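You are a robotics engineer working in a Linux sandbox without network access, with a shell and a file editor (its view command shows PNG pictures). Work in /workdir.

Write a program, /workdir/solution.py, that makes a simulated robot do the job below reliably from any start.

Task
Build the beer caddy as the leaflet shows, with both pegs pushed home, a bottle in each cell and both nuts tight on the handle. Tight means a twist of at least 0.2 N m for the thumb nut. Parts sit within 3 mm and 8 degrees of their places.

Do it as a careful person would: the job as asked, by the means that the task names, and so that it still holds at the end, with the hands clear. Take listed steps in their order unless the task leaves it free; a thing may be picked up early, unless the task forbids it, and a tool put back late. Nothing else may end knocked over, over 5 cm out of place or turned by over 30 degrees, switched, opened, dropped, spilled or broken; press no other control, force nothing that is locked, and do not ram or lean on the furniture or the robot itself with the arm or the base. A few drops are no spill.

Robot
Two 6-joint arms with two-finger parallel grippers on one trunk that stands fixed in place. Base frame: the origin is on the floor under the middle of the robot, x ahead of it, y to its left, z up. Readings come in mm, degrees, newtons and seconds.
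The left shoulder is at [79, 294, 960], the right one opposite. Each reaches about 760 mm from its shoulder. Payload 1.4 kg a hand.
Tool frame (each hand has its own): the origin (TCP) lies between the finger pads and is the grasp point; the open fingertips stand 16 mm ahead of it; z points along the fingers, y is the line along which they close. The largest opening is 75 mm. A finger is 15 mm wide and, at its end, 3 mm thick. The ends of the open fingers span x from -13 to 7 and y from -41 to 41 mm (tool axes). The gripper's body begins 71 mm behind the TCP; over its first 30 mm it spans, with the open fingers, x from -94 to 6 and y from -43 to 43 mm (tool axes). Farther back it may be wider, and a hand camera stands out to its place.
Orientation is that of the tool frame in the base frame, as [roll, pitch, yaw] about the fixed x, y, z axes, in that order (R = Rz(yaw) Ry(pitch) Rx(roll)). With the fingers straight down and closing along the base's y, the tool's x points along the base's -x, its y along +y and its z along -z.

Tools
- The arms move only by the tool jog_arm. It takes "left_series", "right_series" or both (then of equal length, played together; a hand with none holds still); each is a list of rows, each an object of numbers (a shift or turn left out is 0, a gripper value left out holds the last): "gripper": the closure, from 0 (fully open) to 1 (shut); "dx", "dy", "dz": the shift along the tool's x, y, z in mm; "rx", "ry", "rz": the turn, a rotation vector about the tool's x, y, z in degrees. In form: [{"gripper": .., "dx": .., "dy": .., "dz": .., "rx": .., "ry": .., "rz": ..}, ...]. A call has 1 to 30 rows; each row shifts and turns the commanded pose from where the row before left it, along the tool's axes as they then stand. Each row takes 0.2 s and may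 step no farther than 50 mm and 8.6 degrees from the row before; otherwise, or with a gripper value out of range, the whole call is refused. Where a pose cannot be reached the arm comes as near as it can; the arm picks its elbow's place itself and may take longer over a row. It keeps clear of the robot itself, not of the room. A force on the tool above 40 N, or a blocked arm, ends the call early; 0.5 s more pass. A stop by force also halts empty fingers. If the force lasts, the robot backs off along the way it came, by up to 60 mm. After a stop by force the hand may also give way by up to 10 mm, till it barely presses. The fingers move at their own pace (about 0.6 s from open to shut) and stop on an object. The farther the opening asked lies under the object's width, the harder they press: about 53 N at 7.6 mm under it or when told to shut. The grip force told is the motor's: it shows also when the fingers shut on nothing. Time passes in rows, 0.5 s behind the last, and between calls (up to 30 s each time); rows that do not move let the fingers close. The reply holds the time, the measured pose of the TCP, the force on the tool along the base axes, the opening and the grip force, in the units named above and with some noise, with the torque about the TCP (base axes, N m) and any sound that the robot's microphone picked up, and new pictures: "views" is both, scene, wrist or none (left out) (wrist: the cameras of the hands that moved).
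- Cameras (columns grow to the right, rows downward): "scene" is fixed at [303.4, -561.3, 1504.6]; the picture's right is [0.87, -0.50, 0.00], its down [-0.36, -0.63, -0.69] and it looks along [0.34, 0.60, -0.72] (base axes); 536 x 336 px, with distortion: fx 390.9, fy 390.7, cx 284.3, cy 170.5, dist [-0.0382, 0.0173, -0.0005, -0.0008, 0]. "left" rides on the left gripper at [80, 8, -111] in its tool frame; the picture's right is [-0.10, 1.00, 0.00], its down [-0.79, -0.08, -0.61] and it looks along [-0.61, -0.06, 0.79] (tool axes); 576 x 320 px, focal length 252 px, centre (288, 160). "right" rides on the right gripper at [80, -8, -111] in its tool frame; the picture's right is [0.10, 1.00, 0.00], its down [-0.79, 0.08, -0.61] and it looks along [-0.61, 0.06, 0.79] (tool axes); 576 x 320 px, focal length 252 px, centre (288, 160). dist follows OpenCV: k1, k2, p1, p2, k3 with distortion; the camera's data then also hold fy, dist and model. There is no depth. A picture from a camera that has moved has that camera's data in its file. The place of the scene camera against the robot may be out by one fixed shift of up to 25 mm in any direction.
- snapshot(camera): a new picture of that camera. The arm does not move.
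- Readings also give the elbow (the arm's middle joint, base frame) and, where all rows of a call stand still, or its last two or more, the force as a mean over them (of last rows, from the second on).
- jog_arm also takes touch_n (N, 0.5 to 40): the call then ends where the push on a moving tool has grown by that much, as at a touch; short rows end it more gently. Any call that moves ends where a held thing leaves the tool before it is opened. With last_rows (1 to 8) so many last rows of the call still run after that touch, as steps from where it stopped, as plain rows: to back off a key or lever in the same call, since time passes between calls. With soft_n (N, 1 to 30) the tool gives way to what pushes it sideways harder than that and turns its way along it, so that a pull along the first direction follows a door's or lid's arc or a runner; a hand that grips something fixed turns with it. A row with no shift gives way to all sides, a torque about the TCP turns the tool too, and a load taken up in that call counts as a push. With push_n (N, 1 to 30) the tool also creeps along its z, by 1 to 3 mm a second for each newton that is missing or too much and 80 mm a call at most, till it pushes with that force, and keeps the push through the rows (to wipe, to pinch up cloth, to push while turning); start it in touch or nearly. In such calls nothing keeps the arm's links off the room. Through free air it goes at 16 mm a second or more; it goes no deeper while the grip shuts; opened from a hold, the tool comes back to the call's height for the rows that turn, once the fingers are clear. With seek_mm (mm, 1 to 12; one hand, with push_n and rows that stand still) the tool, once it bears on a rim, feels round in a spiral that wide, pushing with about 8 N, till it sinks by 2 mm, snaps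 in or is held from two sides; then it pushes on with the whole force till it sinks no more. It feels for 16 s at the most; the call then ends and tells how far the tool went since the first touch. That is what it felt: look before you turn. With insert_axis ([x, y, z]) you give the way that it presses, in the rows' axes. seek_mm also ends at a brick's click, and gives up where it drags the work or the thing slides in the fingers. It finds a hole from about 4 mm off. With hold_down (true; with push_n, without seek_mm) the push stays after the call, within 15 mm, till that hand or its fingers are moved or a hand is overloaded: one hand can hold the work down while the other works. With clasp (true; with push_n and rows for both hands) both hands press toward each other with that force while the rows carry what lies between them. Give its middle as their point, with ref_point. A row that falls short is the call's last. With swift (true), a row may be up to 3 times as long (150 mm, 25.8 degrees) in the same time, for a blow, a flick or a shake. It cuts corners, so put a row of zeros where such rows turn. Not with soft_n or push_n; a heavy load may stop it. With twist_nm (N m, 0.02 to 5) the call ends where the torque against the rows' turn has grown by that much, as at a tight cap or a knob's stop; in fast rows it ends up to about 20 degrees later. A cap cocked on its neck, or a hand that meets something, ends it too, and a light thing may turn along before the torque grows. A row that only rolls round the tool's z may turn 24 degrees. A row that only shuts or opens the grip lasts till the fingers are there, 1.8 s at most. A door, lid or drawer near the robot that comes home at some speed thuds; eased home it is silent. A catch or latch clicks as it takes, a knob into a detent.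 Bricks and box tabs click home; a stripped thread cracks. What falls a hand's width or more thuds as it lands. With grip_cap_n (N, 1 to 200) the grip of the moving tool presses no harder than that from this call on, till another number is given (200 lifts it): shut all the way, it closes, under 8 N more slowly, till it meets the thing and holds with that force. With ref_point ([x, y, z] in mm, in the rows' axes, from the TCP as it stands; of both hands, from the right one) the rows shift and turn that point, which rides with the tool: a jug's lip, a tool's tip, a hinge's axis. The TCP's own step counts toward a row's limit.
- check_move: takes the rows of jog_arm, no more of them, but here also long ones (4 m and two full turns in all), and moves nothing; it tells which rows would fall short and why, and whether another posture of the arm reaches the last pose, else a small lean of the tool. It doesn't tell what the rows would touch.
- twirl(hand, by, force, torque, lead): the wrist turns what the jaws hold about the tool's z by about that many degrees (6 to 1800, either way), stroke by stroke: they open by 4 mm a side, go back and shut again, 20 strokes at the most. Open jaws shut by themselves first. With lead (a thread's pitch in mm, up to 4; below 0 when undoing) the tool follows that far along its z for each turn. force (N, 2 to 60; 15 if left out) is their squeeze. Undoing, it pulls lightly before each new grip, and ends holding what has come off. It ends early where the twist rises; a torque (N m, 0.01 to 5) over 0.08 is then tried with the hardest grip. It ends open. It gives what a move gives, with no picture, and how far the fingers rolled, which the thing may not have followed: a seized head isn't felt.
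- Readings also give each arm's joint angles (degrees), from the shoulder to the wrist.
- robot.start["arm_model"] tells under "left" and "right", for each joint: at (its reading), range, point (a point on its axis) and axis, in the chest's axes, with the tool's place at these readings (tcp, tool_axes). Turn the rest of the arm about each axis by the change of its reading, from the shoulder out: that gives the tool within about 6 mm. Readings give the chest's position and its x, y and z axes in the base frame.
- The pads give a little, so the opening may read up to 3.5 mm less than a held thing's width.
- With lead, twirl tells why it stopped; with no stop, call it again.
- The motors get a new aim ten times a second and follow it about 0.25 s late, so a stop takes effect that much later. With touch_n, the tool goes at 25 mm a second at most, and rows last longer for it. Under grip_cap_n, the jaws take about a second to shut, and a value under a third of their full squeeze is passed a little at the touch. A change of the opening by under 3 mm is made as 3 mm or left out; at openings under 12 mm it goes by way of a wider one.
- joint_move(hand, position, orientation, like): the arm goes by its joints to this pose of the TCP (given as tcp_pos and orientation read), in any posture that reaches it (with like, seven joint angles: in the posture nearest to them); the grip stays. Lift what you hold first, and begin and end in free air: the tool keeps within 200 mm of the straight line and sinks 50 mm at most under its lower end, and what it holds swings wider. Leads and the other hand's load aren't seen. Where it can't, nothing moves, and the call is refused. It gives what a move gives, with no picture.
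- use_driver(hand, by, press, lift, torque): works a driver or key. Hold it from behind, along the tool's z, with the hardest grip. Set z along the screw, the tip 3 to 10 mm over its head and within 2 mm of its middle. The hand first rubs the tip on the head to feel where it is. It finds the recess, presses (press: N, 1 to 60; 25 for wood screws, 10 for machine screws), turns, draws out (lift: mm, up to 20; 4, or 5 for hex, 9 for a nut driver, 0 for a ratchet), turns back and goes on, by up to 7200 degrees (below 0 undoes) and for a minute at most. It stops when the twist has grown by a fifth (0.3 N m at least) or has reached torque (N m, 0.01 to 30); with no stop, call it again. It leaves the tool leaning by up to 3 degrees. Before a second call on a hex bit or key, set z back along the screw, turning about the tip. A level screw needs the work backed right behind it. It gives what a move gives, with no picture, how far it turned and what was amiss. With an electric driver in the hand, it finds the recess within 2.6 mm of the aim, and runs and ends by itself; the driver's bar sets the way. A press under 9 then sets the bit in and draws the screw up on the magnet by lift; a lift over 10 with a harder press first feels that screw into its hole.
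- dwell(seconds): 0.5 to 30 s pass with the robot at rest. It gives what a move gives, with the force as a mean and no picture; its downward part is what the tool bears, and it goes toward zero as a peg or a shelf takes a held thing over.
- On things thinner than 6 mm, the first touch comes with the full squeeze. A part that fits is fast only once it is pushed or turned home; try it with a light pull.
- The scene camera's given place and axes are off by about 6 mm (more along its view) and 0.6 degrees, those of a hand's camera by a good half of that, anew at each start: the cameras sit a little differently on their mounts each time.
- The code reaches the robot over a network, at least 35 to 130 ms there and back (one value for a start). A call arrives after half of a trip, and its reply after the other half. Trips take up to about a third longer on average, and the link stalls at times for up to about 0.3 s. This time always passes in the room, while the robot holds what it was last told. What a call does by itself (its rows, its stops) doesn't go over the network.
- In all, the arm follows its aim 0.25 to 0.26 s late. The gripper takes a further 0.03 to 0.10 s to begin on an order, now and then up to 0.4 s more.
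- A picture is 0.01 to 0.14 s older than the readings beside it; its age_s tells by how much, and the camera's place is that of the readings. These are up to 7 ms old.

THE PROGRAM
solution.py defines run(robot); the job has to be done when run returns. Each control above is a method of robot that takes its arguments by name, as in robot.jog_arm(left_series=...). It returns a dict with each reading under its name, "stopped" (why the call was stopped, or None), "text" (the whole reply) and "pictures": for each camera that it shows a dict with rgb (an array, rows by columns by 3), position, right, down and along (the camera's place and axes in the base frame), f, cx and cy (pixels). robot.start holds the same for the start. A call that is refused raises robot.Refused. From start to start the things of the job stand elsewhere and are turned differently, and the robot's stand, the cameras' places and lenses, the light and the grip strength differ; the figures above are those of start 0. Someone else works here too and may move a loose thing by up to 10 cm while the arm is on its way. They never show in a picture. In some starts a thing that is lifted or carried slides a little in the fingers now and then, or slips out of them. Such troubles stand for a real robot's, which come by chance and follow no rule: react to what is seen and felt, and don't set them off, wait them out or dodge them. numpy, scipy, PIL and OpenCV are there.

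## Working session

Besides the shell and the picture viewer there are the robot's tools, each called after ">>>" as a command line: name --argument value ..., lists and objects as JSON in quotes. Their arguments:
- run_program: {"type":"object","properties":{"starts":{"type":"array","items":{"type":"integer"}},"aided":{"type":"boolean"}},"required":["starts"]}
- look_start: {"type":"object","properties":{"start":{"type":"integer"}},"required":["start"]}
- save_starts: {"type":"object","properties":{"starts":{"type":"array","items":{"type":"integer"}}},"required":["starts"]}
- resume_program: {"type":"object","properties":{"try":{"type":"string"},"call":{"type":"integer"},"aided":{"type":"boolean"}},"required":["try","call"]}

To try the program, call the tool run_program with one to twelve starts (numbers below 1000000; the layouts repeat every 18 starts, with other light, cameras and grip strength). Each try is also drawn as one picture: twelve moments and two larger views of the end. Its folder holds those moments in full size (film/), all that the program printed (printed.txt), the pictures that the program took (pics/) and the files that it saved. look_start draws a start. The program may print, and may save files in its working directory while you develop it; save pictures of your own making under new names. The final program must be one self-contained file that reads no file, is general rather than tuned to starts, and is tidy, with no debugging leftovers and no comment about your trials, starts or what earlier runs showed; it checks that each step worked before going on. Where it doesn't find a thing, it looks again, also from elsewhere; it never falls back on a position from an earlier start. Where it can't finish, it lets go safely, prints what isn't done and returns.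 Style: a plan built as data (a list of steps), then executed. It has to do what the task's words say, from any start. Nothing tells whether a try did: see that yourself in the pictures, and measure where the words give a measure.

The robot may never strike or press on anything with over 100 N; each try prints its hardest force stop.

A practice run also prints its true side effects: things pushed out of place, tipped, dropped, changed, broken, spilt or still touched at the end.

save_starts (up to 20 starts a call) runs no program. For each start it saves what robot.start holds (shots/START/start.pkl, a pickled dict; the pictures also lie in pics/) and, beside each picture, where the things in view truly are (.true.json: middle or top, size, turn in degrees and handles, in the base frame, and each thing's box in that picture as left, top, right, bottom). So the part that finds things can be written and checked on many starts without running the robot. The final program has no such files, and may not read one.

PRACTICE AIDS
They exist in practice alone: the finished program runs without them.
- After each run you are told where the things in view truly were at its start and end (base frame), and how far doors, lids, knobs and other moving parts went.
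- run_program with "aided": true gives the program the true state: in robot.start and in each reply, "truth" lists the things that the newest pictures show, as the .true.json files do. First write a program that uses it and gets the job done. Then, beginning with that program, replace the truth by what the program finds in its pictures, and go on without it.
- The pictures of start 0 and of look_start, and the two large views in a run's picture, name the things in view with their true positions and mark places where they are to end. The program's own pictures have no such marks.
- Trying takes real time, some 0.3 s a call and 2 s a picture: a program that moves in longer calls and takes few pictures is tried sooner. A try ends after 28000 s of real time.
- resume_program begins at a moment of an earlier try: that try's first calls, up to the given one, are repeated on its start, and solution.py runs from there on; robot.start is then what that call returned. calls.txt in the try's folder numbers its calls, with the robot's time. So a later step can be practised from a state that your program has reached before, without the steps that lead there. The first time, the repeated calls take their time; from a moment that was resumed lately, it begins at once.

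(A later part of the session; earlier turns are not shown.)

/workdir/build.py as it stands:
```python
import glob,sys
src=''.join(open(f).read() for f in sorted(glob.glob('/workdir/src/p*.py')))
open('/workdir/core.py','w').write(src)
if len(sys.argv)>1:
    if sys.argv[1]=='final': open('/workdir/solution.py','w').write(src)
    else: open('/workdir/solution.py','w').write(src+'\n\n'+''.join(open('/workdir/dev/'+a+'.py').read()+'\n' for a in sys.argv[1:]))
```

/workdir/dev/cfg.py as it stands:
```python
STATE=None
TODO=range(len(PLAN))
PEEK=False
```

```bash
cd /workdir && cat src/p6_planning.py; cat lg.sh res.sh; ls runs/036_start11 | head -50
```

```text
# ---------------------------------------------------------------- room to move, ways and viewpoints

LEVERS = np.array([8.0, 8.0, 7.0, 4.5, 3.2, 2.2])  # mm that the hand goes for a degree of each joint
ARMS_APART = 26.0  # the robot keeps this much more between its arms
TRUNK = (Shape().box((-300, 60), span(440), (0, 1100), ROBOT).box((-300, 163), span(1100), (780, 874), ROBOT)
         .box((0, 118), span(104, 300), (874, 1002), ROBOT).box((0, 118), span(104, -300), (874, 1002), ROBOT).finish())
# From the slat rack's middle: the bench; the wall, leaflet, brewing gear and hoses that border the work;
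# and the space in which a bottle may stand that has not been found.
BENCH = Shape().box((-112, 600), (-1500, 225), (-60, -9), GREY).finish()
BORDER = (Shape().box((-600, 600), (225, 300), (-700, 900), GREY).box((520, 600), (-1500, 225), (0, 900), GREY)
          .prism([(345, 0), (440, 300), (520, 300), (520, 0)], 1, -500, 90, GREY)
          .box((178, 520), (-1500, -594), (0, 135), GREY).box((215, 520), (-1500, -680), (0, 300), GREY)
          .box((-66, 118), (-1500, -656), (0, 9), GREY).prism(ring(38, 16, (-27, -656)), 2, 0, 9, GREY)
          .prism(ring(38, 16, (79, -656)), 2, 0, 9, GREY).finish())
UNSEEN = Shape().box(*WORKTOP.T, (0, 168), GREY).finish()


@functools.cache
def skin(shape, spacing):
    """Points all over a shape's surface."""
    points = [shape.corners]
    for piece in shape.solids:
        for a, b, c in piece.corners[ConvexHull(piece.corners).simplices]:
            n = int(2 * max(norm(a - b), norm(b - c), norm(c - a)) / spacing) + 1
            i, j = np.triu_indices(n + 1)
            points.append(a + np.outer(i, b - a) / n + np.outer(j - i, c - a) / n)
    points = np.vstack(points)
    first = np.unique(np.floor(points / spacing), axis=0, return_index=True)[1]
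    return np.unique(np.vstack([shape.corners, points[first]]).round(1), axis=0)


def skins(bodies, spacing=11.0):
    return [apply(pose, skin(shape, spacing)) for shape, pose in bodies]


class Solids:
    """Bodies packed for quick questions about distances and lines of sight."""

    def __init__(self, bodies):
        pieces = [(number, piece, pose) for number, (shape, pose) in enumerate(bodies)
                  for piece in shape.solids if piece.material != HOLE]
        normals = [piece.normals @ pose[:3, :3].T for _, piece, pose in pieces]
        offsets = [piece.offsets + turned @ pose[:3, 3] for (_, piece, pose), turned in zip(pieces, normals)]
        corners = [apply(pose, piece.corners) for _, piece, pose in pieces]
        self.low, self.high = np.array([c.min(0) for c in corners]), np.array([c.max(0) for c in corners])
        self.size, self.owner = len(bodies), np.array([number for number, *_ in pieces])
        self.counts = np.array([len(turned) for turned in normals])
        self.planes = np.c_[np.vstack(normals), -np.concatenate(offsets)].astype(np.float32)

    def near(self, points, reach):
        chosen = ((self.low < points.max(0) + reach) & (self.high > points.min(0) - reach)).all(1)
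        counts = self.counts[chosen]
        return self.owner[chosen], self.planes[np.repeat(chosen, self.counts)], np.cumsum(counts) - counts

    def gaps(self, points, most=40.0):
        """For each body, how near the nearest of the points comes to it."""
        owner, planes, starts = self.near(points, most)
        gaps = np.full(self.size, most)
        if len(starts):
            heights = planes[:, :3] @ points.T.astype(np.float32) + planes[:, 3:]
            np.minimum.at(gaps, owner, np.maximum.reduceat(heights, starts).min(1))
        return gaps

    def in_sight(self, eye, points):
        _, planes, starts = self.near(np.vstack([points, eye]), 0)
        if not len(starts):
            return np.ones(len(points), bool)
        rate = planes[:, :3] @ (points - eye - 2 * unit(points - eye)).T.astype(np.float32)
        cross = -(planes[:, :3] @ eye + planes[:, 3])[:, None] / np.where(np.abs(rate) < 1e-6, 1e-6, rate)
        entry = np.maximum.reduceat(np.where(rate < 0, cross, 0), starts)
        leave = np.minimum.reduceat(np.where(rate >= 0, cross, 1), starts)
        return ~(np.maximum(entry, 0) < np.minimum(leave, 1)).any(0)


class Room:
    """The space that one arm has among all that it must not touch.

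    loaded: with what the hand carries; others: the joint angles to reckon with for the other arm."""

    def __init__(self, world, hand, opening=None, ignore=(), extra=(), loaded=True, others=None):
        self.world, self.hand, held = world, hand, world.held(hand)
        self.load = [(held.shape, held.pose)] if held and loaded else []
        self.gripper = gripper_bodies(hand, world.opening[hand] if opening is None else opening)
        self.parts = skins(self.gripper + self.load)
        self.things = [thing for thing in world.things if thing is not held and thing not in ignore]
        self.bodies = [(thing.shape, world.pose(thing)) for thing in self.things] + list(extra)
        arm = [body for joints in ([world.joints[other(hand)]] if others is None else others)
               for body in world.arm_bodies(other(hand), joints, world.opening[other(hand)])]
        self.other_arm = slice(len(self.bodies), len(self.bodies) + len(arm))
        self.bodies += arm
        if world.bench is not None:
            self.bodies += [(BORDER, world.bench), (BENCH, world.bench)]
        unseen = [(UNSEEN, world.bench)] * (sum(bottle.found_from is None for bottle in world.all("bottle")) < 4)
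        if world.bench is None:
            unseen = [(UNSEEN, raised(AHEAD, 75))]
        self.solids, self.trunk = Solids(self.bodies + unseen), Solids([(TRUNK, frame())])
        self.overlooked = None

    def overlook(self, thing):
        """Until further notice, this thing is the one to be touched."""
        self.overlooked = self.things.index(thing) if thing in self.things else None

    def gaps(self, joints):
        tool = self.world.tool_for(self.hand, joints)
        _, places, axes = chain(self.hand, joints + self.world.offsets[self.hand])
        wrist = apply(link_frame(places[3], places[4], axes[1]), skin(SHAPES["wrist"], 16.0))
        links = np.vstack([np.linspace(places[2], places[3], 7), places[4], (places[3] + places[4]) / 2])
        most = 40.0 + ARMS_APART * (self.other_arm.stop > self.other_arm.start)
        gaps = [self.solids.gaps(apply(tool, points), most) for points in self.parts]
        gaps = np.min(gaps + [self.solids.gaps(links, most + 42) - 42, self.solids.gaps(wrist, most + 6) - 6], axis=0)
        gaps[self.other_arm] -= ARMS_APART
        if self.overlooked is not None:
            gaps[self.overlooked] = gaps.max()
        as_read = apply(tool_at(self.hand, joints), np.vstack(self.parts[2:4]))  # the robot guards its body by the readings
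        return np.append(gaps, min(self.trunk.gaps(as_read)[0] + 2, self.trunk.gaps(links, 85.0)[0] - 45))

    def clearance(self, joints):
        return float(self.gaps(joints).min())

    def judge(self, tools, margin=None):
        """The cost of having the tool at these poses, and the loose things that are in its way."""
        margin = margin or self.world.margin
        joints = [self.world.joints_to(self.hand, tool) for tool in tools]
        spare = min(map(joint_room, joints))
        if spare < margin - 1.5:
            return np.inf, []
        gaps = np.min([self.gaps(angles) for angles in joints], axis=0)
        loose = [n for n, thing in enumerate(self.things) if is_loose(thing) and gaps[n] < margin + 3]
        free = np.delete(gaps, loose).min()
        cost = 4 / (min(spare, 20) + 1) + 6 / min(free, 20) + 3 * len(loose) if free >= margin else np.inf
        return cost, [self.things[n] for n in loose]

    def way_out(self, joints, enough=24.0):
        """Joint angles along the straight line that best leads the hand out of a tight place."""
        tool, now = self.world.tool_for(self.hand, joints), self.gaps(joints)
        best, back = (min(now.min(), enough), []), -tool[:3, 2]
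        for direction in unit(np.vstack([back, UP, back + UP, back + UP + lift(ring(1.5, 8), 2, 0)])):
            way = []
            while len(way) < 15 and best[0] < enough - len(way) / 5:
                way = way + [self.world.joints_to(self.hand, shifted(tool, 10 * (len(way) + 1) * direction))]
                gaps = self.gaps(way[-1])
                if joint_room(way[-1]) < min(joint_room(joints), 0) or (gaps < np.minimum(now, 7) - 1.5).any():
                    break
                best = max(best, (min(gaps.min(), enough) - len(way) / 5, way), key=lambda entry: entry[0])
        return best[1]

    def way(self, start, goal):
        """Joint angles that lead from start to goal by straight stretches, as clear of everything as can be."""
        if joint_room(goal) < -1.5:
            raise NoWay(f"the {self.hand} arm does not reach so far")
        out, back = [start] + self.way_out(start, 18), [goal] + self.way_out(goal, 18)
        way = self.search(start, goal, 22.0, 0)
        for margin in (22.0, 10.0):
            middle = None if way else self.search(out[-1], back[-1], margin, 400)
            way = out[:-1] + middle + back[-2::-1] if middle else way
        if not way:
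            raise NoWay(f"the {self.hand} arm has no free way")
        return way

    def search(self, start, goal, margin, turns):
        ends = [(end, self.gaps(end) - 1.5) for end in (start, goal)]

        def tilt(joints):
            return tilt_of(self.world.tool_for(self.hand, joints) @ self.load[0][1]) if self.load else 0

        def reach(a, b):
            """How far along the stretch from a to b the arm is free."""
            length, share = max(norm((b - a) * LEVERS), 1e-6), 0.0
            while share < 1:
                joints = a + share * (b - a)
                need = np.min([gaps + margin / 150 * norm((joints - end) * LEVERS) for end, gaps in ends], axis=0)
                spare = (self.gaps(joints) - np.minimum(need, margin)).min()
                if spare < 0 or tilt(joints) > most_tilt:
                    return max(share - 20 / length, 0.0)
                share += (spare + 6) / length
            return 1.0

        most_tilt = max(tilt(start), tilt(goal)) + 25
        if reach(start, goal) == 1:
            return [start, goal]
        trees, random = ([[start]], [[goal]]), self.world.random
        for turn in range(turns):
            aim = self.detour(start, goal, turn)
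            branches = []
            for tree in trees[::1 if turn % 2 else -1]:
                branch = min(tree, key=lambda way: norm((way[-1] - aim) * LEVERS))
                share = reach(branch[-1], aim)
                aim = branch[-1] + share * (aim - branch[-1])
                branches.append(branch + [aim])
                if share > 0:
                    tree.append(branches[-1])
            if share == 1:
                first, second = branches[::1 if turn % 2 else -1]
                return shortened(first + second[-2::-1], reach, random)
        return None

    def detour(self, start, goal, turn):
        """Joint angles to try a way through: mostly higher than the straight stretch, wider each turn."""
        random = self.world.random
        tool = between(tool_at(self.hand, start), tool_at(self.hand, goal), np.clip(random.uniform(-0.3, 1.3), 0, 1))
        size = random.uniform(0.2, 1) * min(1 + turn / 60, 3)
        shift = size * (random.normal(size=3) * 45 + 70 * UP)
        tool = frame(tool[:3, 3] + shift, from_rotvec(size * random.normal(size=3) * [5, 5, 12]) @ tool[:3, :3])
        return np.clip(joints_for(self.hand, tool), JOINT_LOW + [3, 3, 26, 3, 8, 3], JOINT_HIGH - [3, 3, 3, 3, 8, 3])


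def shortened(way, reach, random):
    for _ in range(4):
        corners = [way[0]]
        for here, after in zip(way[1:], way[2:]):
            corners += [here] * bool(reach(corners[-1], after) < 1)
        way = corners + way[-1:]
        if len(way) <= 3:
            break
        i = random.integers(len(way) - 3)
        middle = (way[i + 1] + way[i + 2]) / 2
        if reach(way[i], middle) == 1 and reach(middle, way[i + 3]) == 1:
            way[i + 1:i + 3] = [middle]
    return way


class Outlook:
    """Chooses from where a hand's camera is to look."""

    def __init__(self, world, hand, **room):
        self.world, self.hand, self.room = world, hand, Room(world, hand, **room)
        self.mount, self.solids = world.camera[hand].pose, Solids(Room(world, hand).bodies + [(TRUNK, frame())])
        self.screen = Solids([(shape, inv(self.mount) @ pose) for shape, pose in self.room.gripper[:3] + self.room.load])

    def shown(self, camera, points):
        local = apply(inv(camera), points)
        shown = (np.abs(local[:, :2]) < local[:, 2:] * [1.05, 0.57]).all(1) & (local[:, 2] > 50)
        shown[shown] = self.screen.in_sight(np.zeros(3), local[shown])
        shown[shown] = self.solids.in_sight(camera[:3, 3], points[shown])
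        return shown

    def telling(self, camera, thing, point):
        """The information that a picture would give on a thing's shift and turn at a point."""
        pose = self.world.pose(thing)
        places, tangents, labels = thing.shape.edge_points(apply(inv(pose), camera[:3, 3]))
        places, tangents = apply(pose, places), tangents @ pose[:3, :3].T
        shown = self.shown(camera, places)
        rays, labels = places[shown] - camera[:3, 3], labels[shown]
        pull = np.cross(unit(rays), tangents[shown]) * 252 / (rays @ camera[:3, 2:3])
        effect = np.c_[pull, np.radians(np.cross(places[shown] - point, pull))]
        weight = thing.shape.spacing / 10 / (0.12 + 0.015 * np.bincount(labels, minlength=1)[labels])
        return (effect.T * weight) @ effect + np.eye(6) * 1e-3

    def choose(self, point, cost, farthest=420):
        """Joint angles from which the camera faces a point, in the order of their cost."""
        world, random, found = self.world, self.world.random, []

        def judge(sight):
            azimuth, elevation, distance, across, down, roll = sight
            line = rot("z", azimuth) @ rot("y", elevation)
            turn = line @ rot("y", 90) @ rot("z", 90 + roll) @ rot("y", across) @ rot("x", down)
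            camera = frame(point - distance * line[:, 0], turn)
            joints = world.joints_to(self.hand, camera @ inv(self.mount))
            if joint_room(joints) > 4 and distance > 110 and self.room.clearance(joints) > 24:
                way = norm((joints - world.joints[self.hand]) * LEVERS)
                found.append((cost(camera) + way / 4000, tuple(sight), joints))

        for _ in range(4000):
            if len(found) < 50:
                judge(random.uniform([-120, 5, 130, -38, -22, -40], [120, 85, farthest, 38, 22, 40]))
        for _ in range(70 * bool(found)):
            best = sorted(found, key=lambda entry: entry[0])[random.integers(min(3, len(found)))]
            judge(best[1] + random.normal(size=6) * [8, 6, 20, 8, 6, 10])
        return [joints for *_, joints in sorted(found, key=lambda entry: entry[0])]

    def on_pair(self, thing, bases, point, weights):
        """Views that tell most on how a thing's point stands to the others; weights tell what matters."""
        known = np.linalg.inv(self.world.doubt(thing, bases[0], point) + np.eye(6) * 1e-4)

        def cost(camera):
            noise = np.linalg.inv(self.telling(camera, thing, point))
            noise += np.linalg.inv(sum(self.telling(camera, base, point) for base in bases))
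            ray = point - camera[:3, 3]
            noise[:3, :3] += (ray @ ray * np.eye(3) + 30 * np.outer(ray, ray)) * 0.0005 ** 2
            return np.log(np.diag(np.linalg.inv(known + np.linalg.inv(noise))) @ np.square(weights)) / 2

        return self.choose(point, cost)

    def on_points(self, points, weights):
        """Views that show most of some points, and from near."""
        def cost(camera):
            nearness = np.minimum(330 / np.linalg.norm(points - camera[:3, 3], axis=1), 1) ** 2
            return -np.log((weights * nearness) @ self.shown(camera, points) + 1e-3)

        return self.choose(points[self.world.random.choice(len(points), p=weights / weights.sum())], cost)
#!/bin/bash
# lg.sh run [from-pattern]
sed -n "/${2:-.}/,/== state .* end/p" runs/$1/log.txt | grep -vE "^\s+(\^|~|File|self\.|return|raise|corners|\(b\.add|r=\(s\.arms)|^$|Traceback|During handling|stops so far" | sed -E 's/np\.float64//g; s/array//g; s/ \| missing$//; s/ +/ /g' | cut -c1-${W:-170}
#!/bin/bash
# res.sh state.pkl|- "[todo]" [peek] [driver]
S="\"/workdir/$1\""; [ "$1" = - ] && S=None
printf 'STATE=%s\nTODO=%s\nPEEK=%s\n' "$S" "$2" "${3:-False}" > dev/cfg.py; python build.py log cfg ${4:-e2}
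calls.pkl
calls.txt
film
film.png
log.txt
o0000.jpg
o0002.jpg
o0004.jpg
o0006.jpg
o0008.jpg
o0010.jpg
o0012.jpg
o0018.jpg
o0020.jpg
o0026.jpg
o0028.jpg
o0030.jpg
o0035.jpg
o0038.jpg
o0044.jpg
o0046.jpg
o0048.jpg
o0050.jpg
o0054.jpg
o0057.jpg
o0063.jpg
o0065.jpg
o0067.jpg
o0074.jpg
o0076.jpg
o0078.jpg
o0082.jpg
o0084.jpg
o0086.jpg
o0088.jpg
o0090.jpg
o0092.jpg
o0102.jpg
o0106.jpg
o0107.jpg
o0109.jpg
o0111.jpg
o0115.jpg
o0117.jpg
o0119.jpg
o0121.jpg
o0123.jpg
o0128.jpg
o0132.jpg
o0133.jpg
```

```bash
cd /workdir && cat src/p1_geometry.py | sed -n 1,200p; cat dev/* 2>/dev/null | head -120; ls dev
```

```text
import contextlib
import functools
import itertools
import re
from collections import namedtuple

import cv2
import numpy as np
from scipy.spatial import ConvexHull
from scipy.spatial.transform import Rotation

HANDS = ("left", "right")
BENCH_Z = 740.0
UP = np.array([0.0, 0.0, 1.0])


class Trouble(Exception):
    """A step did not work out; the message tells what was seen or felt."""


class Changed(Trouble):
    """The things are not as the plan had them."""


class NoWay(Trouble):
    """An arm can't get to a pose without touching something."""


class Stopped(Trouble):
    """The robot ended a move by itself."""


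# ---------------------------------------------------------------- geometry (mm and degrees)

def rot(axis, degrees):
    c, s = np.cos(np.radians(degrees)), np.sin(np.radians(degrees))
    if axis == "x":
        return np.array([[1, 0, 0], [0, c, -s], [0, s, c]])
    if axis == "y":
        return np.array([[c, 0, s], [0, 1, 0], [-s, 0, c]])
    return np.array([[c, -s, 0], [s, c, 0], [0, 0, 1]])


def frame(position=(0, 0, 0), rotation=None):
    pose = np.eye(4)
    pose[:3, 3] = position
    if rotation is not None:
        pose[:3, :3] = rotation
    return pose


def flat(x, y, z, yaw=0.0):
    return frame((x, y, z), rot("z", yaw))


def inv(pose):
    return frame(-pose[:3, :3].T @ pose[:3, 3], pose[:3, :3].T)


def apply(pose, points):
    return np.asarray(points, float) @ pose[:3, :3].T + pose[:3, 3]


def shifted(pose, offset):
    return frame(pose[:3, 3] + offset, pose[:3, :3])


def raised(pose, mm):
    return shifted(pose, mm * UP)


def backed(tool, mm=50.0):
    return tool @ frame((0, 0, -mm))


def from_rotvec(degrees):
    return cv2.Rodrigues(np.radians(np.asarray(degrees, float)))[0]


def to_rotvec(rotation):
    return Rotation.from_matrix(rotation).as_rotvec(degrees=True)


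def difference(a, b):
    """Shift and turn, along the base's axes, that lead from pose a to pose b."""
    return b[:3, 3] - a[:3, 3], to_rotvec(b[:3, :3] @ a[:3, :3].T)


def between(a, b, share):
    shift, turn = difference(a, b)
    return frame(a[:3, 3] + share * shift, from_rotvec(share * turn) @ a[:3, :3])


def turned_about(pose, point, turn):
    rotation = from_rotvec(turn)
    return frame(point + rotation @ (pose[:3, 3] - point), rotation @ pose[:3, :3])


def yaw_of(pose):
    return np.degrees(np.arctan2(pose[1, 0], pose[0, 0]))


def tilt_of(pose):
    return np.degrees(np.arccos(np.clip(pose[2, 2], -1, 1)))


def wrap(degrees, period=360.0):
    return (degrees + period / 2) % period - period / 2


def norm(vector):
    return float(np.linalg.norm(vector))


def unit(vectors):
    return vectors / np.maximum(np.linalg.norm(vectors, axis=-1, keepdims=True), 1e-9)


def pointing(yaw=0.0, pitch=0.0, roll=0.0):
    """Tool axes with the fingers down, then swung forward by pitch and turned by yaw."""
    return rot("z", yaw) @ rot("y", -pitch) @ rot("x", roll) @ np.diag([-1.0, 1.0, -1.0])


# ---------------------------------------------------------------- the arms' kinematics

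JOINT_LOW = np.array([-148.0, -88.0, 2.0, -88.0, 2.0, -118.0])
JOINT_HIGH = np.array([173.0, 118.0, 161.0, 88.0, 178.0, 118.0])
FLANGE_TO_TOOL = np.array([[0.0, 0.0, 1.0], [0.0, 1.0, 0.0], [-1.0, 0.0, 0.0]])
WRIST_TO_TCP = np.array([166.3, 0.0, -44.0])
UPPER_ARM, FOREARM, WRIST_LINK = 264.0, np.array([245.0, 0.0, 60.0]), 74.0


def side_of(hand):
    return 1.0 if hand == "left" else -1.0


def other(hand):
    return HANDS[hand == "left"]


def arm_base(hand):
    return np.array([60.0, 300.0 * side_of(hand), 960.0])


def chain(hand, q):
    """The tool's pose, and each joint's place and axis, at the joint angles q."""
    s = side_of(hand)
    r1 = rot("z", -s * q[0])
    r2 = r1 @ rot("y", q[1])
    r3 = r2 @ rot("y", q[2] - 90)
    r4 = r3 @ rot("y", q[3])
    r5 = r4 @ rot("z", s * (q[4] - 90))
    r6 = r5 @ rot("x", -s * q[5])
    base = arm_base(hand)
    shoulder = base + 20 * r1[:, 0]
    elbow = shoulder + UPPER_ARM * r2[:, 2]
    bend = elbow + r3 @ FOREARM
    wrist = bend + WRIST_LINK * r4[:, 0]
    tool = frame(wrist + r6 @ WRIST_TO_TCP, r6 @ FLANGE_TO_TOOL)
    places = np.array([base, shoulder, elbow, bend, wrist, wrist])
    axes = np.array([-s * UP, r1[:, 1], r1[:, 1], r1[:, 1], s * r4[:, 2], -s * r5[:, 0]])
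    return tool, places, axes


def link_frame(start, end, axis):
    along = unit(end - start)
    return frame((start + end) / 2, np.c_[along, axis, np.cross(along, axis)])


def tool_at(hand, q):
    return chain(hand, q)[0]


def joints_for(hand, tool):
    """Joint angles for a pose of the tool; beyond the reach, those of the straight arm."""
    s = side_of(hand)
    flange = tool[:3, :3] @ FLANGE_TO_TOOL.T
    wrist = tool[:3, 3] - flange @ WRIST_TO_TCP - arm_base(hand)
    swing = np.degrees(np.arctan2(wrist[1], wrist[0]))
    local = rot("z", -swing) @ flange
    side = np.degrees(np.arcsin(np.clip(local[1, 0], -1, 1)))
    dip = np.arctan2(-local[2, 0], local[0, 0])
    rest = (rot("y", np.degrees(dip)) @ rot("z", side)).T @ local
    roll = np.degrees(np.arctan2(rest[2, 1], rest[1, 1]))
    out = np.hypot(wrist[0], wrist[1]) - 20 - WRIST_LINK * np.cos(dip)
    up = wrist[2] + WRIST_LINK * np.sin(dip)
    a, b, d = UPPER_ARM, norm(FOREARM), max(np.hypot(out, up), 20.0)
    lean = np.arctan2(out, up) - np.arccos(np.clip((a * a + d * d - b * b) / (2 * a * d), -1, 1))
    elbow = np.arccos(np.clip((d * d - a * a - b * b) / (2 * a * b), -1, 1)) + np.arctan2(60, 245)
    q2, q3 = np.degrees(lean), np.degrees(elbow)
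    return np.array([-s * swing, q2, q3, np.degrees(dip) - q2 - q3 + 90, 90 + s * side, -s * roll])


def joint_room(q):
    """Degrees that are left to the nearest joint stop or to a straight elbow."""
    room = np.minimum(q - JOINT_LOW, JOINT_HIGH - q)
    room[2] = min(room[2], (q[2] - 24.0) / 2)
    return room.min()
STATE=None
TODO=range(len(PLAN))
PEEK=False
SEATS=BOARD_SEATS+PEG_SEATS+SLAT_SEATS+[NOTCHED_SEAT,FORKED_SEAT]+BOTTLE_SEATS+[HANDLE_SEAT]+NUT_SEATS
def run(robot):
    t=time.time(); b=Bench(Proxy(robot))
    try:
        b.find_all(); save(b,'found'); b.move_caddy(SEATS)
    except Exception as e: log(traceback.format_exc()); print('FAILED',e)
    finish(b); print(time.strftime('%H:%M:%S',time.gmtime(t)),'real %.0f cpu %.0f sim %.0f'%(time.time()-t,time.process_time(),b.arms.robot.t))
def run(robot):
    t=time.time()
    if STATE:
        b,n=_load(STATE,None); b.arms.robot=Proxy(robot,n); b.world.read(robot.start); b.arms.reply=robot.start
    else: b=Builder(Proxy(robot))
    try:
        for i in TODO:
            if isinstance(i,str): exec(i); continue
            if not b.carry_out(PLAN[i],seats_from(i)): print('GAVE UP at',i); break
        if i==len(PLAN)-1 or not STATE: b.clear_hands()
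    except Exception as e: log(traceback.format_exc()); print('CRASH',repr(e))
    finish(b); print('real %.0f cpu %.0f'%(time.time()-t,time.process_time()))
def run(robot):
    t=time.time(); b,n=_load(STATE,None); b.arms.robot=Proxy(robot,n); b.world.read(robot.start); b.arms.reply=robot.start; b.__class__=Builder
    try:
        for i in TODO:
            (b.add(SEATS[i],SEATS[i:]) if isinstance(i,int) else getattr(b,i)()); save(b,"seat %s"%i)
    except Exception as e: log(traceback.format_exc()); print('FAILED',e)
    finish(b); print('real %.0f cpu %.0f sim %.0f'%(time.time()-t,time.process_time(),b.arms.robot.t))
def run(robot):
    robot.jog_arm(right_series=[{'gripper':1-35.5/75},{'dx':0}])
    R=Rotation.from_euler('xyz',robot.start['right_orientation'],degrees=True).as_matrix()
    st=lambda mm:dict(zip(('dx','dy','dz'),map(float,R.T@UP*mm)))
    rows=[st(17)]+[st(7.5)]*5+[st(0)]
    print(robot.check_move(right_series=rows)['text'])
    r=robot.jog_arm(right_series=rows); print(r['text'], r.keys())
import re,pickle
def run(robot):
    w=World(); w.read(robot.start); rnd=np.random.default_rng(0); out=[]
    def rows(h,poses):
        p=tool_at(h,w.joints[h]); return [row(a,b) for a,b in zip([p]+poses,poses)]
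    park=[frame((330,-480,1000),pointing(0,20))]*30
    while len(out)<500:
        P=frame(rnd.uniform([170,-100,750],[330,420,1100]),pointing(rnd.uniform(-80,80),rnd.uniform(0,70),rnd.uniform(-25,25)))
        far=shifted(P,[200,0,0]); S=[between(far,P,t) for t in np.linspace(0,1,30)]
        q=[joints_for('left',p) for p in S]
        ok=[min((a-JOINT_LOW).min(),(JOINT_HIGH+[0,0,14,0,0,0]-a).min(),a[2]-26)>2 for a in q]
        n=ok.index(False) if False in ok else 30
        if n<18: continue
        S=S[:n]
        try: t=robot.check_move(left_series=rows('left',S),right_series=rows('right',park[:n]))['text']
        except robot.Refused as e: t='REFUSED '+str(e)
        out.append((S,t))
    pickle.dump(out,open('guard.pkl','wb'))
def run(robot):
    b=Builder(Proxy(robot)); b.find_all(); w=b.world; A=b.arms; out=[]
    b.rest('left'); b.rest('right'); rnd=np.random.default_rng(0)
    for q in ([25,0,100,-5,90,0],[25,0,95,70,90,0],[25,-5,110,-20,140,60]):
        q=np.array(q,float); b.rest('left'); A.travel('right',q)
        _,pl,ax=chain('right',q); P=(pl[3]+pl[4])/2; R=Room(w,'left')
        c=[]
        for j in rnd.uniform([-20,-60,30,-80,10,-110],[90,70,150,80,170,110],(40000,6)):
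            C=w.tool_for('left',j)@w.camera['left'].pose; r=P-C[:3,3]
            if 220<norm(r)<420 and unit(r)@C[:3,2]>0.9 and apply(inv(C),P)[1]>-20 and R.clearance(j)>25: c.append((j,unit(-r),norm(r)))
        log(len(c))
        for d in (ax[1],unit(ax[1]+UP*1.5),unit(ax[1]-UP*0.7),unit(ax[1]+1.5*np.cross(ax[1],UP))):
            V=[j for j,_,_ in sorted(c,key=lambda e:-e[1]@d+e[2]/2000)]
            try: b.go('left',V)
            except NoWay: continue
            v=A.picture('left'); w.fit('left',v,w.fingers['right'],0.5)
            out.append(dict(rgb=v.rgb,f=v.f,cam=w.pose(w.camera['left']),q=w.joints['right']+w.offsets['right'],tool=A.tool('right'),op=w.opening['right']))
        s=A.robot.snapshot(camera='scene')['pictures']['scene']; out.append(dict(scene=s,q=w.joints['right']+w.offsets['right'],tool=A.tool('right'),op=w.opening['right']))
        pickle.dump(out,open('arm.pkl','wb'))
def arc_of(world,hand,pose,grip,handle):
    room=gripper_room(world,hand,'nut',ignore=handle)
    turns=np.arange(-180,181,5)
    ok=np.array([room.judge([raised(pose,z)@flat(0,0,0,a)@grip for z in (0,-16)])[0]<np.inf for a in turns])
    i=j=36
    while i>0 and ok[i-1]: i-=1
    while j<72 and ok[j+1]: j+=1
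    return turns[i],turns[j]
def wrench(b,hand,aim):
    q=b.world.joints[hand]; tool,places,axes=chain(hand,q)
    tau=(aim-b.arms.sag[hand]-q)*STIFFNESS
    J=np.c_[np.cross(axes,tool[:3,3]-places)/1000,axes]
    return np.linalg.solve(J,tau)
def exper(b,hand,thing,way):
    w=b.world; A=b.arms; st=np.zeros(3)
    b.press(hand,thing,way,[(l,st,0,2*way.seat.way) for l in (17,16,15,14,14)])
    b.look(other(hand),[thing]); log('seen',rel(b,thing,way)); save(b,'touch')
    lo,hi=arc_of(w,hand,w.pose(b.floor)@way.pose(16),inv(thing.pose),w.all('handle')); log('arc',lo,hi)
    togo=way.togo(b.on_floor(thing))
    def turn(a0,a1,f):
        tg=way.togo(b.on_floor(thing))
        b.press(hand,thing,way,[(tg-1,st,a,f*way.seat.way) for a in list(np.linspace(a0,a1,int(abs(a1-a0)/7)+2)[1:])+[a1]])
        log('    T',np.array(A.reply[hand+'_ft_torque']),'wrench',wrench(b,hand,A.aim[hand]),'yaw',round(yaw_of(inv(way.home)@b.on_floor(thing)),1))
    turn(0,hi,2); b.look(other(hand),[thing]); log('seen',rel(b,thing,way))
    for a0,a1 in zip(np.linspace(hi,lo,4),np.linspace(hi,lo,4)[1:]): turn(a0,a1,2)
    b.look(other(hand),[thing]); log('seen',rel(b,thing,way))
    tg=way.togo(b.on_floor(thing))
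    b.press(hand,thing,way,[(tg+1,st,lo,-4*way.seat.way)]*4); b.look(other(hand),[thing]); log('seen',rel(b,thing,way))
    b.press(hand,thing,way,[(tg,st,lo,0*way.seat.way)]*4)
    b.nut=(hand,thing,way,lo,hi); save(b,'first stroke')
    raise Trouble('end')
def nut1(b):
    seat=NUT_SEATS[1]; hand=b.fetch([seat]); thing=b.world.held(hand); save(b,'fetched')
    b.fit(hand,thing,seat,lambda *a:exper(b,*a))
def nut2(b):
    hand,thing,way,lo,hi=b.nut
    b.leave(hand,thing,Way(NUT_SEATS[1],way.home)); save(b,'left')
    b.tighten([NUT_SEATS[1]]); save(b,'tight')
def at_look(b,run,n):
    w=_load(f'/workdir/runs/{run}/w{n:04d}.pkl')[0]; b.world=b.arms.world=w; b.arms.robot.n=n
    for c in pickle.load(open(f'/workdir/runs/{run}/calls.pkl','rb')):
        if c['n']<=n:
            for h,a in c['aims'].items(): b.arms.aim[h]=a[-1]
def nut3(b):
    at_look(b,'025_start0',724); w=b.world; A=b.arms; hand='left'
    nut=[t for t in w.all('nut') if t.seat][0]; grip=pinch(0,0,3.5,0,25)
    tools=lambda step:[flat(*w.pose(nut)[:3,3],t)@grip for t in np.arange(40,-91,-step)]
cfg.py
e1.py
e2.py
e3.py
e4.py
e5.py
e6.py
e7.py
fine.py
log.py
x1.py
x2.py
```

```bash
cd /workdir && cat dev/log.py; W=190 ./lg.sh 036_start11 "state 0133" | grep -v "look " | head -150
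```

```text
import pickle,time,sys,os,traceback
np.set_printoptions(precision=2,suppress=True,linewidth=200)
LOGF=open('log.txt','w')
def log(*a): print(*a,file=LOGF,flush=True)
class Proxy:
    def __init__(s,r,n=0): s.r=r; s.n=n; s.start=r.start; s.Refused=r.Refused; s.t=r.start.get('time',0); s.last={}
    def __getattr__(s,k):
        f=getattr(s.r,k)
        def g(**kw):
            out=f(**kw); s.n+=1; s.t=out.get('time',s.t); s.last=out
            if out.get('stopped'): log('   STOP',s.n,out['stopped'].split(';')[0],*[(h[0],out[h+'_gripper_width'],out[h+'_finger_force'],out[h+'_tcp_pos'],out[h+'_ft_force'],out[h+'_ft_torque']) for h in HANDS if h in out['stopped']])
            for l in out['text'].split('\n'):
                if l.strip() and l.split(':')[0] not in out and k!='snapshot': log('   TEXT',s.n,l[:300])
            for key in out:
                if not re.match(r'(left|right)_|chest|time|text|taken|stopped|pictures|(left|right) joints allow',key): log('   NOTE',s.n,key,out[key])
            return out
        return g
def _draw(w,hand,view,s=1.5):
    things,bodies=w.bodies(hand)
    E=Edges(view,w.pose(w.camera[hand]),bodies,list(range(len(things))))
    im=cv2.resize(view.rgb[:,:,::-1].copy(),None,fx=s,fy=s,interpolation=cv2.INTER_CUBIC)
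    if len(E.pixel):
        E.measure(3); ch=np.arange(len(E.pixel)); wt=E.nearest(ch,ch*0.,0.9)[1]
        for p,x in zip(E.pixel,wt):
            cv2.circle(im,tuple(np.round(((p+0.5)*s-0.5)*8).astype(int)),7,(0,0,255) if x<0.3 else (0,255,0),-1,cv2.LINE_AA,3)
    return np.ascontiguousarray(im[::-1,::-1])
CALLS=[]
def _dump(o,f):
    import pickle
    class P(pickle.Pickler):
        def persistent_id(s,x):
            if isinstance(x,Shape): return ('S',[k for k,v in SHAPES.items() if v is x][0])
            if isinstance(x,Proxy): return ('R',)
            if isinstance(x,type) and globals().get(x.__name__) is x and x.__module__==Thing.__module__: return ('C',x.__name__)
    with open(f,'wb') as h: P(h).dump(o)
def _load(f,robot=None):
    class U(pickle.Unpickler):
        def persistent_load(s,p): return SHAPES[p[1]] if p[0]=='S' else robot if p[0]=='R' else globals()[p[1]]
    return U(open(f,'rb')).load()
def save(b,name=''):
    r=b.arms.robot; b.arms.reply={k:v for k,v in b.arms.reply.items() if k!='pictures'}
    _dump((b,r.n),f's{r.n:04d}.pkl'); log(f'== state {r.n} t={r.t} {name}')
def _wrap(cls,name,show):
    f=getattr(cls,name)
    def g(s,*a,**k):
        r=(s.arms if hasattr(s,'arms') else s).robot; log(f'[{r.n} {r.t:.0f}s] {name}',show(*a,**k)); return f(s,*a,**k)
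    setattr(cls,name,g)
_look=Bench.look
def look(s,hand,watched=(),view=None):
    view=view or s.arms.picture(hand); r=s.arms.robot; t=time.process_time()
    _dump((s.world,hand,view.rgb,view.f,list(watched)),f'w{r.n:04d}.pkl') if not os.path.exists(f'w{r.n:04d}.pkl') and not (len(watched) and watched[0].kind=='nut' and watched[0].seat) else 0
    sc=_look(s,hand,watched,view)
    log(f'   look {r.n} {hand} {time.process_time()-t:.1f}s',' '.join(f'{t.kind[:6]}:{a:.2f}/{o:.0f}' for t,(a,o) in sc.items() if o>4 and (a<0.6 or t in watched or t.parent in s.world.tool.values())),'| missing',*[m.members[-1][0] for m in missing(s.world)])
    cv2.imwrite(f'o{r.n:04d}.jpg',_draw(s.world,hand,view),[1,88]); return sc
Bench.look=look
_send=Arms.send
def send(s,aims,opening=None,**o):
    before=dict(s.world.joints); out=_send(s,aims,opening,**o)
    CALLS.append(dict(n=s.robot.n,aims=aims,before=before,after=dict(s.world.joints),opening=opening,held={h:getattr(s.world.held(h),'kind',None) for h in HANDS},reply={k:v for k,v in s.reply.items() if k not in('pictures','text')}))
    return out
Arms.send=send
_follow=Arms.follow
def follow(s,hand,way,opening=None,free=True):
    _follow(s,hand,way,opening,free); CALLS[-1].update(way=list(way),free=free,hand=hand)
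    d,t=difference(tool_at(hand,way[-1]),tool_at(hand,s.world.joints[hand]))
    if norm(d)>3.5 or norm(t)>1: log(f'      move {s.robot.n} {hand} rows {len(way)} err',d.round(1),t.round(1),'F',s.force(hand),'w',s.world.opening[hand])
Arms.follow=follow
_wrap(Bench,'grasp',lambda m:(m.hand,m.thing.kind,m.take.pose[:3,3].round(),round(m.cost,1)))
_wrap(Bench,'set_down',lambda m:(m.give.pose[:3,3].round(),round(yaw_of(m.give.pose))))
_wrap(Bench,'slide',lambda m:(m.give.pose[-1][:3,3].round(),round(yaw_of(m.give.pose[-1]))))
_wrap(Bench,'rest',lambda h:h)
def finish(b):
    pickle.dump(CALLS,open('calls.pkl','wb')); save(b,'end')
    for t in b.world.things:
        P=b.world.pose(t); log(t.kind,P[:3,3].round(1),round(yaw_of(P),1),round(tilt_of(P),1))
_wrap(Fitter,'fit',lambda h,t,s:(h,s.kind))
_wrap(Fitter,'leave',lambda h,t,w:(h,t.kind))
def rel(s,thing,way):
    P=s.on_floor(thing); togo=way.togo(P); Q=way.pose(togo); d=apply(P,way.lead)-apply(Q,way.lead); t=difference(Q,P)[1]
    sd=np.sqrt(np.diag(s.world.doubt(thing,s.floor,apply(s.world.pose(thing),way.lead))))
    return f'togo {togo:.1f} off {d.round(1)} turn {t.round(1)} sd {sd.round(2)}'
_press=Fitter.press
def press(s,hand,thing,way,steps):
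    out=_press(s,hand,thing,way,steps)
    log(f'      press {s.arms.robot.n} rows {len(steps)} goal {steps[-1][0]:.1f} f {norm(steps[-1][3]):.1f} ->',rel(s,thing,way).split(' sd')[0],'F',s.arms.force(hand))
    if os.environ.get('PEEK',PEEK): s.look(other(hand),[thing]); log('        seen',rel(s,thing,way))
    return out
PEEK=False
Fitter.press=press
_lead=Fitter.lead_in
def lead_in(s,hand,thing,way):
    log('   lead_in',way.signs,rel(s,thing,way)); return _lead(s,hand,thing,way)
Fitter.lead_in=lead_in
_watch=Fitter.watch
def watch(s,hand,thing,way,*a,**k):
    log('   before watch',rel(s,thing,way)); e=_watch(s,hand,thing,way,*a,**k); log('   after watch',rel(s,thing,way)); return e
Fitter.watch=watch
_carry=Builder.carry_out
def carry_out(s,step,seats):
    i=[k for k,x in enumerate(PLAN) if x is step][0]
    def action(b,seats):
        try: step.action(b,seats)
        except Exception as e:
            log('TROUBLE',i,repr(e),'>'.join(f.name for f in traceback.extract_tb(e.__traceback__)[1:] if f.name!='g')); save(b,'trouble %d'%i); raise
    ok=_carry(s,step._replace(action=action,title='%d'%i),seats); save(s,'step %d %s'%(i,ok)); return ok
Builder.carry_out=carry_out
_recover=Builder.recover
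def recover(s,kind=None):
    log('recover',kind)
    try: _recover(s,kind)
    except Exception as e: log('TROUBLE in recover',repr(e),'>'.join(f.name for f in traceback.extract_tb(e.__traceback__)[1:] if f.name!='g')); raise
Builder.recover=recover
```

```bash
cd /workdir && grep -E "^TROUBLE|STOP|^== state" runs/036_start11/log.txt | cut -c1-150; echo; grep -E "^TROUBLE|STOP|^== state" runs/036_start6/log.txt | cut -c1-150
```

```text
== state 74 t=146.2 step 0 True
== state 107 t=207.4 step 1 True
== state 133 t=245.1 step 2 True
TROUBLE 3 Changed('a peg is not home') peg>back_off
== state 238 t=397.8 trouble 3
TROUBLE 3 Changed('a peg is not home') peg>back_off
== state 273 t=457.4 trouble 3
== state 304 t=500.1 step 3 True
== state 352 t=629.0 step 4 True
TROUBLE 5 Changed('a peg is not home') peg>back_off
== state 417 t=730.6 trouble 5
== state 445 t=767.5 step 5 True
== state 481 t=823.9 step 6 True
== state 512 t=869.2 step 7 True
== state 547 t=926.5 step 8 True
== state 581 t=979.9 step 9 True
== state 617 t=1042.5 step 10 True
== state 656 t=1092.3 step 11 True
== state 693 t=1152.0 step 12 True
== state 738 t=1224.4 step 13 True
TROUBLE 14 NoWay('there is no place to which the bottle can be moved') add>fetch>park
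== state 740 t=1231.7 trouble 14
TROUBLE 14 NoWay('there is no place to which the bottle can be moved') add>fetch>park
== state 744 t=1234.8 trouble 14
TROUBLE 14 NoWay('there is no place to which the bottle can be moved') add>fetch>park
== state 748 t=1238.2 trouble 14
TROUBLE 14 NoWay('there is no place to which the bottle can be moved') add>fetch>park
== state 752 t=1241.2 trouble 14
TROUBLE 14 NoWay('there is no place to which the bottle can be moved') add>fetch>park
== state 756 t=1244.9 trouble 14
TROUBLE 14 NoWay('there is no place to which the bottle can be moved') add>fetch>park
== state 760 t=1248.7 trouble 14
TROUBLE 14 NoWay('there is no place to which the bottle can be moved') add>fetch>park
== state 764 t=1253.2 trouble 14
TROUBLE 14 NoWay('there is no place to which the bottle can be moved') add>fetch>park
== state 768 t=1256.9 trouble 14
== state 768 t=1256.9 step 14 False
== state 776 t=1264.7 end

== state 10 t=27.0 step 0 True
== state 43 t=88.1 step 1 True
== state 76 t=136.2 step 2 True
== state 149 t=228.7 step 3 True
== state 212 t=378.4 step 4 True
== state 302 t=515.5 step 5 True
== state 334 t=560.0 step 6 True
== state 475 t=1017.5 step 7 True
== state 523 t=1123.6 step 8 True
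== state 557 t=1173.7 step 9 True
== state 595 t=1242.6 step 10 True
== state 634 t=1299.3 step 11 True
== state 701 t=1409.5 step 12 True
TROUBLE 13 Changed('the bottle sits badly') add
== state 754 t=1498.3 trouble 13
== state 762 t=1512.4 step 13 True
== state 805 t=1574.2 step 14 True
== state 840 t=1626.8 step 15 True
== state 872 t=1674.2 step 16 True
== state 903 t=1725.0 step 17 True
== state 1160 t=2068.3 step 18 True
== state 1400 t=2394.5 step 19 True
== state 1416 t=2415.0 step 20 True
== state 1423 t=2420.8 end
```

```bash
cd /workdir && W=190 ./lg.sh 036_start11 "== state 133" | grep -v "look " | head -130
```

```text
== state 133 t=245.1 step 2 True
 sits end board [ 0.9 102. 0.87 81.81] [-0.32 -0.25 0.18] [ 0.08 -0.03 0.08]
[135 245s] grasp ('right', 'peg', ([ 426., -197., 749.]), (4.4))
[143 256s] set_down (([ 416., -146., 749.]), 122)
[151 270s] grasp ('right', 'peg', ([ 417., -147., 749.]), (1.8))
[159 282s] fit ('right', 'peg')
 before watch togo 57.8 off [0. 1. 0.5] turn [0.3 0.1 0.1] sd [1.93 1.16 1.9 0.61 2.04 0.37]
 after watch togo 59.2 off [ 0. 0.7 -0.3] turn [-0.4 -0.2 0.5] sd [0.31 0.18 0.28 0.28 0.71 0.29]
 lead_in [1 1 1] togo 40.0 off [ 0. -0.3 -0.2] turn [-0. -0.1 -0.1] sd [0.34 0.29 0.34 0.23 0.46 0.27]
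 press 169 rows 4 goal 36.0 f 0.5 -> togo 35.9 off [ 0. 0.3 -0.2] turn [-0.1 -0. 0.1] F [-1.9 -0.7 0.4]
 press 170 rows 5 goal 27.9 f 0.5 -> togo 26.2 off [ 0. -0.9 -0.5] turn [-0.2 -0.3 0.2] F [-1.1 -1. 0.8]
 press 171 rows 4 goal 20.5 f 0.5 -> togo 21.8 off [ 0. -0.4 0.2] turn [-0.4 0. -0.2] F [-0.4 -1.9 0.2]
 press 172 rows 3 goal 21.5 f 0.5 -> togo 20.9 off [ 0. -0.5 0.2] turn [-0.1 -0. 0.2] F [-1.9 -2. 0.5]
[173 297s] leave ('right', 'peg')
 sits peg [ 0. 0. 0.69 41.88] [-22.27 0.44 -0.76] [-5.04 -2.75 -0.45]
[178 301s] grasp ('right', 'bottle', ([ 638., -185., 740.]), (2.1))
 move 185 right rows 6 err [-2.2 -0.7 -4.4] [-0.1 1. 0. ] F [ 2.7 -0.1 -3.4] w 28.2
[186 317s] set_down (([640., -76., 740.]), 25)
 move 187 right rows 7 err [-3.5 -0.9 -4.3] [-0.3 1.4 -0. ] F [-3. -0.6 -4.1] w 28.2
[194 327s] grasp ('right', 'bottle', ([ 605., -283., 740.]), (2.4))
 move 201 right rows 6 err [-3.9 -0.4 -4.3] [-0. 0.9 0. ] F [-1.1 -0.2 -3.7] w 28.2
[202 343s] set_down (([ 680., -174., 740.]), 8)
 move 203 right rows 8 err [-3.1 0.6 -4.1] [0.1 1. 0.1] F [-3.1 -1.5 -4.3] w 28.2
 move 209 right rows 5 err [3.2 1.2 3.6] [ 0.1 -0.8 -0. ] F [ 1.9 -0.3 -0.7] w 50.3
 pinch 22.260860034546155 17.0 [ 0. 138. 0.]
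 push 1 [20.76] [ 2.1 -0.6 0.9]
 push 1 [20.36] [ 0.7 -1.9 2.3]
 push 2 [19.73] [-0.4 -2.4 2. ]
 push 3 [14.86] [-0.3 -2. 1.3]
 push 3 [13.78] [ 1.6 -2.6 0.7]
 push [14.32] [-0.1 -1.5 3.7]
 move 228 right rows 2 err [-1.1 -2.2 -2.8] [-0.2 0.6 0. ] F [-0.5 0.9 -0.1] w 32.0
 sits peg [ 0. 0. 0.37 21.17] [-0.5 0. 0. ] [0. 0. 0.]
 sits peg [ 0.25 19.92 0.11 23.19] [-3. 0. 0.] [0. 0. 0.]
 sits peg [ 0.51 35.47 0.56 50.57] [-19.37 -0.7 -0.77] [ 1.5 -1.28 1.12]
TROUBLE 3 Changed('a peg is not home') peg>back_off
== state 238 t=397.8 trouble 3
recover peg
 sits peg [ 0.55 33.52 0.58 53.22] [-19.53 -0.93 -1.46] [ 4.94 -3.16 1.38]
 pinch 19.85996655675804 17.0 [172.59 -0. 51.12]
 push 1 [18.3] [ 0.9 -0.8 0.4]
 push 1 [17.38] [-1.9 -1.4 -0.2]
 push 2 [16.06] [ 0.6 -1.5 1. ]
 push 3 [9.16] [ 0.6 -1.7 0.7]
 push 3 [7.29] [-0.5 -3.4 3.1]
 push 3 [3.26] [ 4.8 -2.5 -0.7]
 push 3 [-1.77] [ 1.9 -2.2 1.2]
 push 3 [-7.27] [ 1.5 -2.9 3.2]
 push [-7.05] [ 2. -1.8 3.4]
 sits peg [ 0.05 20.68 0.31 26.55] [-0.5 0. 0. ] [0. 0. 0.]
 sits peg [ 0.68 29.6 0.54 37.8 ] [-13.16 -0.65 -0.55] [ 3.94 -1.66 0.28]
 move 272 right rows 16 err [-2.2 0.6 -3.4] [-0.2 0.4 0.3] F [ 1.1 0. -0.5] w 32.0
 sits peg [ 0.81 25.06 0.56 35.23] [-12.73 -0.51 -0.3 ] [10.1 -0.95 0.64]
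TROUBLE 3 Changed('a peg is not home') peg>back_off
== state 273 t=457.4 trouble 3
recover peg
 sits peg [ 0.76 24.5 0.51 49.08] [-12.72 -0.27 -0.14] [ 9.49 -1.16 0.57]
[278 459s] rest left
 move 282 right rows 47 err [-3.3 -1.4 -0.1] [-0.3 0.7 0. ] F [-1.2 -0.4 0.3] w 32.0
 pinch 12.733030546349298 16.7 [172.59 -0. 51.12]
 push 1 [7.02] [ 2.4 -0.4 -0.8]
 push 1 [3.56] [ 2.3 -0.8 -0.3]
 push 1 [2.83] [-0.2 -1.5 1.7]
 push 2 [2.36] [-1.9 -3.6 2.1]
 push 3 [0.26] [ 0.6 -2.5 0.7]
 push 3 [-1.37] [-0.8 -4. 2. ]
 push 3 [-3.56] [ 0.4 -2.5 1.4]
 push 3 [-5.87] [ 0.2 -2.8 2.9]
 push [-5.35] [-1.2 -2.1 3.6]
 sits peg [ 0. 0. 0.62 25.39] [-0.29 0.18 -0.06] [-0.98 -0.39 -0.16]
== state 304 t=500.1 step 3 True
[304 500s] grasp ('right', 'peg', ([363., -65., 749.]), (4.1))
[313 547s] set_down (([ 540., -269., 749.]), 83)
[323 570s] slide (([426., 57., 740.]), 15)
[323 570s] grasp ('right', 'end board', ([448., 138., 745.]), (1.4))
[323 570s] rest left
 move 325 right rows 35 err [-2.8 0.7 -3.5] [-0.4 0.3 0.1] F [-1.5 -1.8 -0.6] w 29.9
 move 334 right rows 40 err [ 7. -1.4 -0.9] [-0.6 -1.5 -0.9] F [-1. -0.7 -0.6] w 11.6
[338 601s] slide (([395., 36., 740.]), 121)
[338 601s] grasp ('left', 'end board', ([503., 67., 744.]), (1.4))
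[338 601s] rest right
 move 339 right rows 17 err [2.6 0.2 2.4] [ 0.3 -0.3 -0.3] F [0.5 0.1 0.6] w 29.6
 move 348 left rows 48 err [-2.8 6.4 0.9] [ 2.2 0.4 -1.1] F [-1.1 2.8 0.4] w 11.6
== state 352 t=629.0 step 4 True
 sits end board [ 0.9 113.03 0.86 45.72] [-0.09 0.08 0.23] [-0.01 -0.02 -0.09]
[354 629s] grasp ('right', 'peg', ([ 541., -268., 749.]), (2.0))
 move 355 right rows 17 err [3.8 0.1 6.3] [-0.1 -0.6 0.1] F [ 1.8 -0.7 0.3] w 35.4
[362 642s] fit ('right', 'peg')
[362 642s] rest left
 before watch togo 58.7 off [ 0. 2.6 -1. ] turn [0.3 0.2 0.1] sd [1.73 1.29 1.83 1.06 1.84 0.37]
 after watch togo 61.0 off [ 0. 1. -2.] turn [0.2 0.1 0.4] sd [0.28 0.27 0.28 0.37 0.61 0.3 ]
 lead_in [1 1 1] togo 41.0 off [ 0. 1.5 -0.3] turn [ 0.4 0.2 -0. ] sd [0.37 0.36 0.37 0.26 0.39 0.28]
 press 374 rows 4 goal 37.0 f 0.5 -> togo 36.6 off [ 0. -0.5 0.3] turn [-0.2 -0.3 0.1] F [1. 0.2 0. ]
 press 375 rows 5 goal 28.6 f 0.5 -> togo 27.5 off [ 0. -0.1 -0.3] turn [ 0.2 -0.3 -0.4] F [-1.4 -1.3 -0.1]
 press 376 rows 5 goal 20.5 f 0.5 -> togo 21.1 off [ 0. -0.5 0.4] turn [-0.1 -0. 0. ] F [ 0.5 0.2 -1.8]
 press 377 rows 3 goal 21.5 f 0.5 -> togo 21.2 off [ 0. -0.1 0.2] turn [-0. -0. 0.] F [ 1. -0.4 -0.8]
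[378 665s] leave ('right', 'peg')
 sits peg [ 0. 0. 0.66 43.34] [-21.82 0.14 -0.67] [-6.47 -2.41 -0.1 ]
 pinch 21.89769297284299 17.0 [172.59 -0. 51.12]
 push 1 [19.5] [ 1. -0.4 0.3]
 push 1 [17.74] [ 1.2 -1.2 0.3]
 push 1 [17.54] [ 0.6 -0.9 0.2]
 push 2 [16.09] [ 1.6 -0.9 2.2]
 push 3 [13.6] [ 0. -3.8 1.5]
 push 3 [11.56] [ 1.1 -2.3 2.7]
 push 3 [10.37] [ 1.5 -2.4 2.8]
 push [10.53] [-1. -2.4 2. ]
 sits peg [ 0. 0. 0.44 16.63] [-0.5 0. 0. ] [0. 0. 0.]
 sits peg [ 0.69 16.79 0.6 25.67] [-9.47 -0.03 -0.56] [-1.31 -0.53 -0.24]
 sits peg [ 0.79 17.91 0.45 28.53] [-10.04 -0. -0.48] [-0.95 -1. 0.07]
TROUBLE 5 Changed('a peg is not home') peg>back_off
== state 417 t=730.6 trouble 5
recover peg
 sits peg [ 0.71 16.62 0.49 28.49] [-9.74 -0.11 -0.6 ] [-0.5 -1.63 0.51]
[421 731s] rest left
 pinch 9.685941587610316 17.0 [172.59 -0. 51.12]
 push 1 [7.05] [ 1.4 -0.5 0.3]
 push 1 [5.3] [ 1.8 -1.4 0.9]
 push 1 [4.93] [ 0.3 -0.8 2.4]
 push 2 [3.44] [ 1.7 -1.8 1.4]
 push 3 [0.91] [ 3.2 -2.2 2.2]
 push 3 [0.57] [ 3. -3.3 2.4]
 push [1.09] [ 0.3 -1.4 3.6]
 sits peg [ 0. 0. 0.68 27.39] [-2.83 0.32 -0.19] [ 2.6 -1.06 -0.21]
== state 445 t=767.5 step 5 True
 push 1 [28.12 25.35] [-0.1 0.3 -0.4] [ 1.1 -0.7 -0.9]
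 push 1 [21.96 19.31] [-1.9 -0.1 -0.1] [1.9 1. 0.1]
 push 1 [14.21 13.22] [-1.5 -0.4 0.1] [ 2. -0.6 -0.9]
 push 1 [8.03 7.39] [-0.6 0.5 1.3] [ 1.1 0.1 -0.1]
 push 1 [2.24 0.72] [-0.8 0.5 0.9] [ 2.8 -0.5 -0.9]
```

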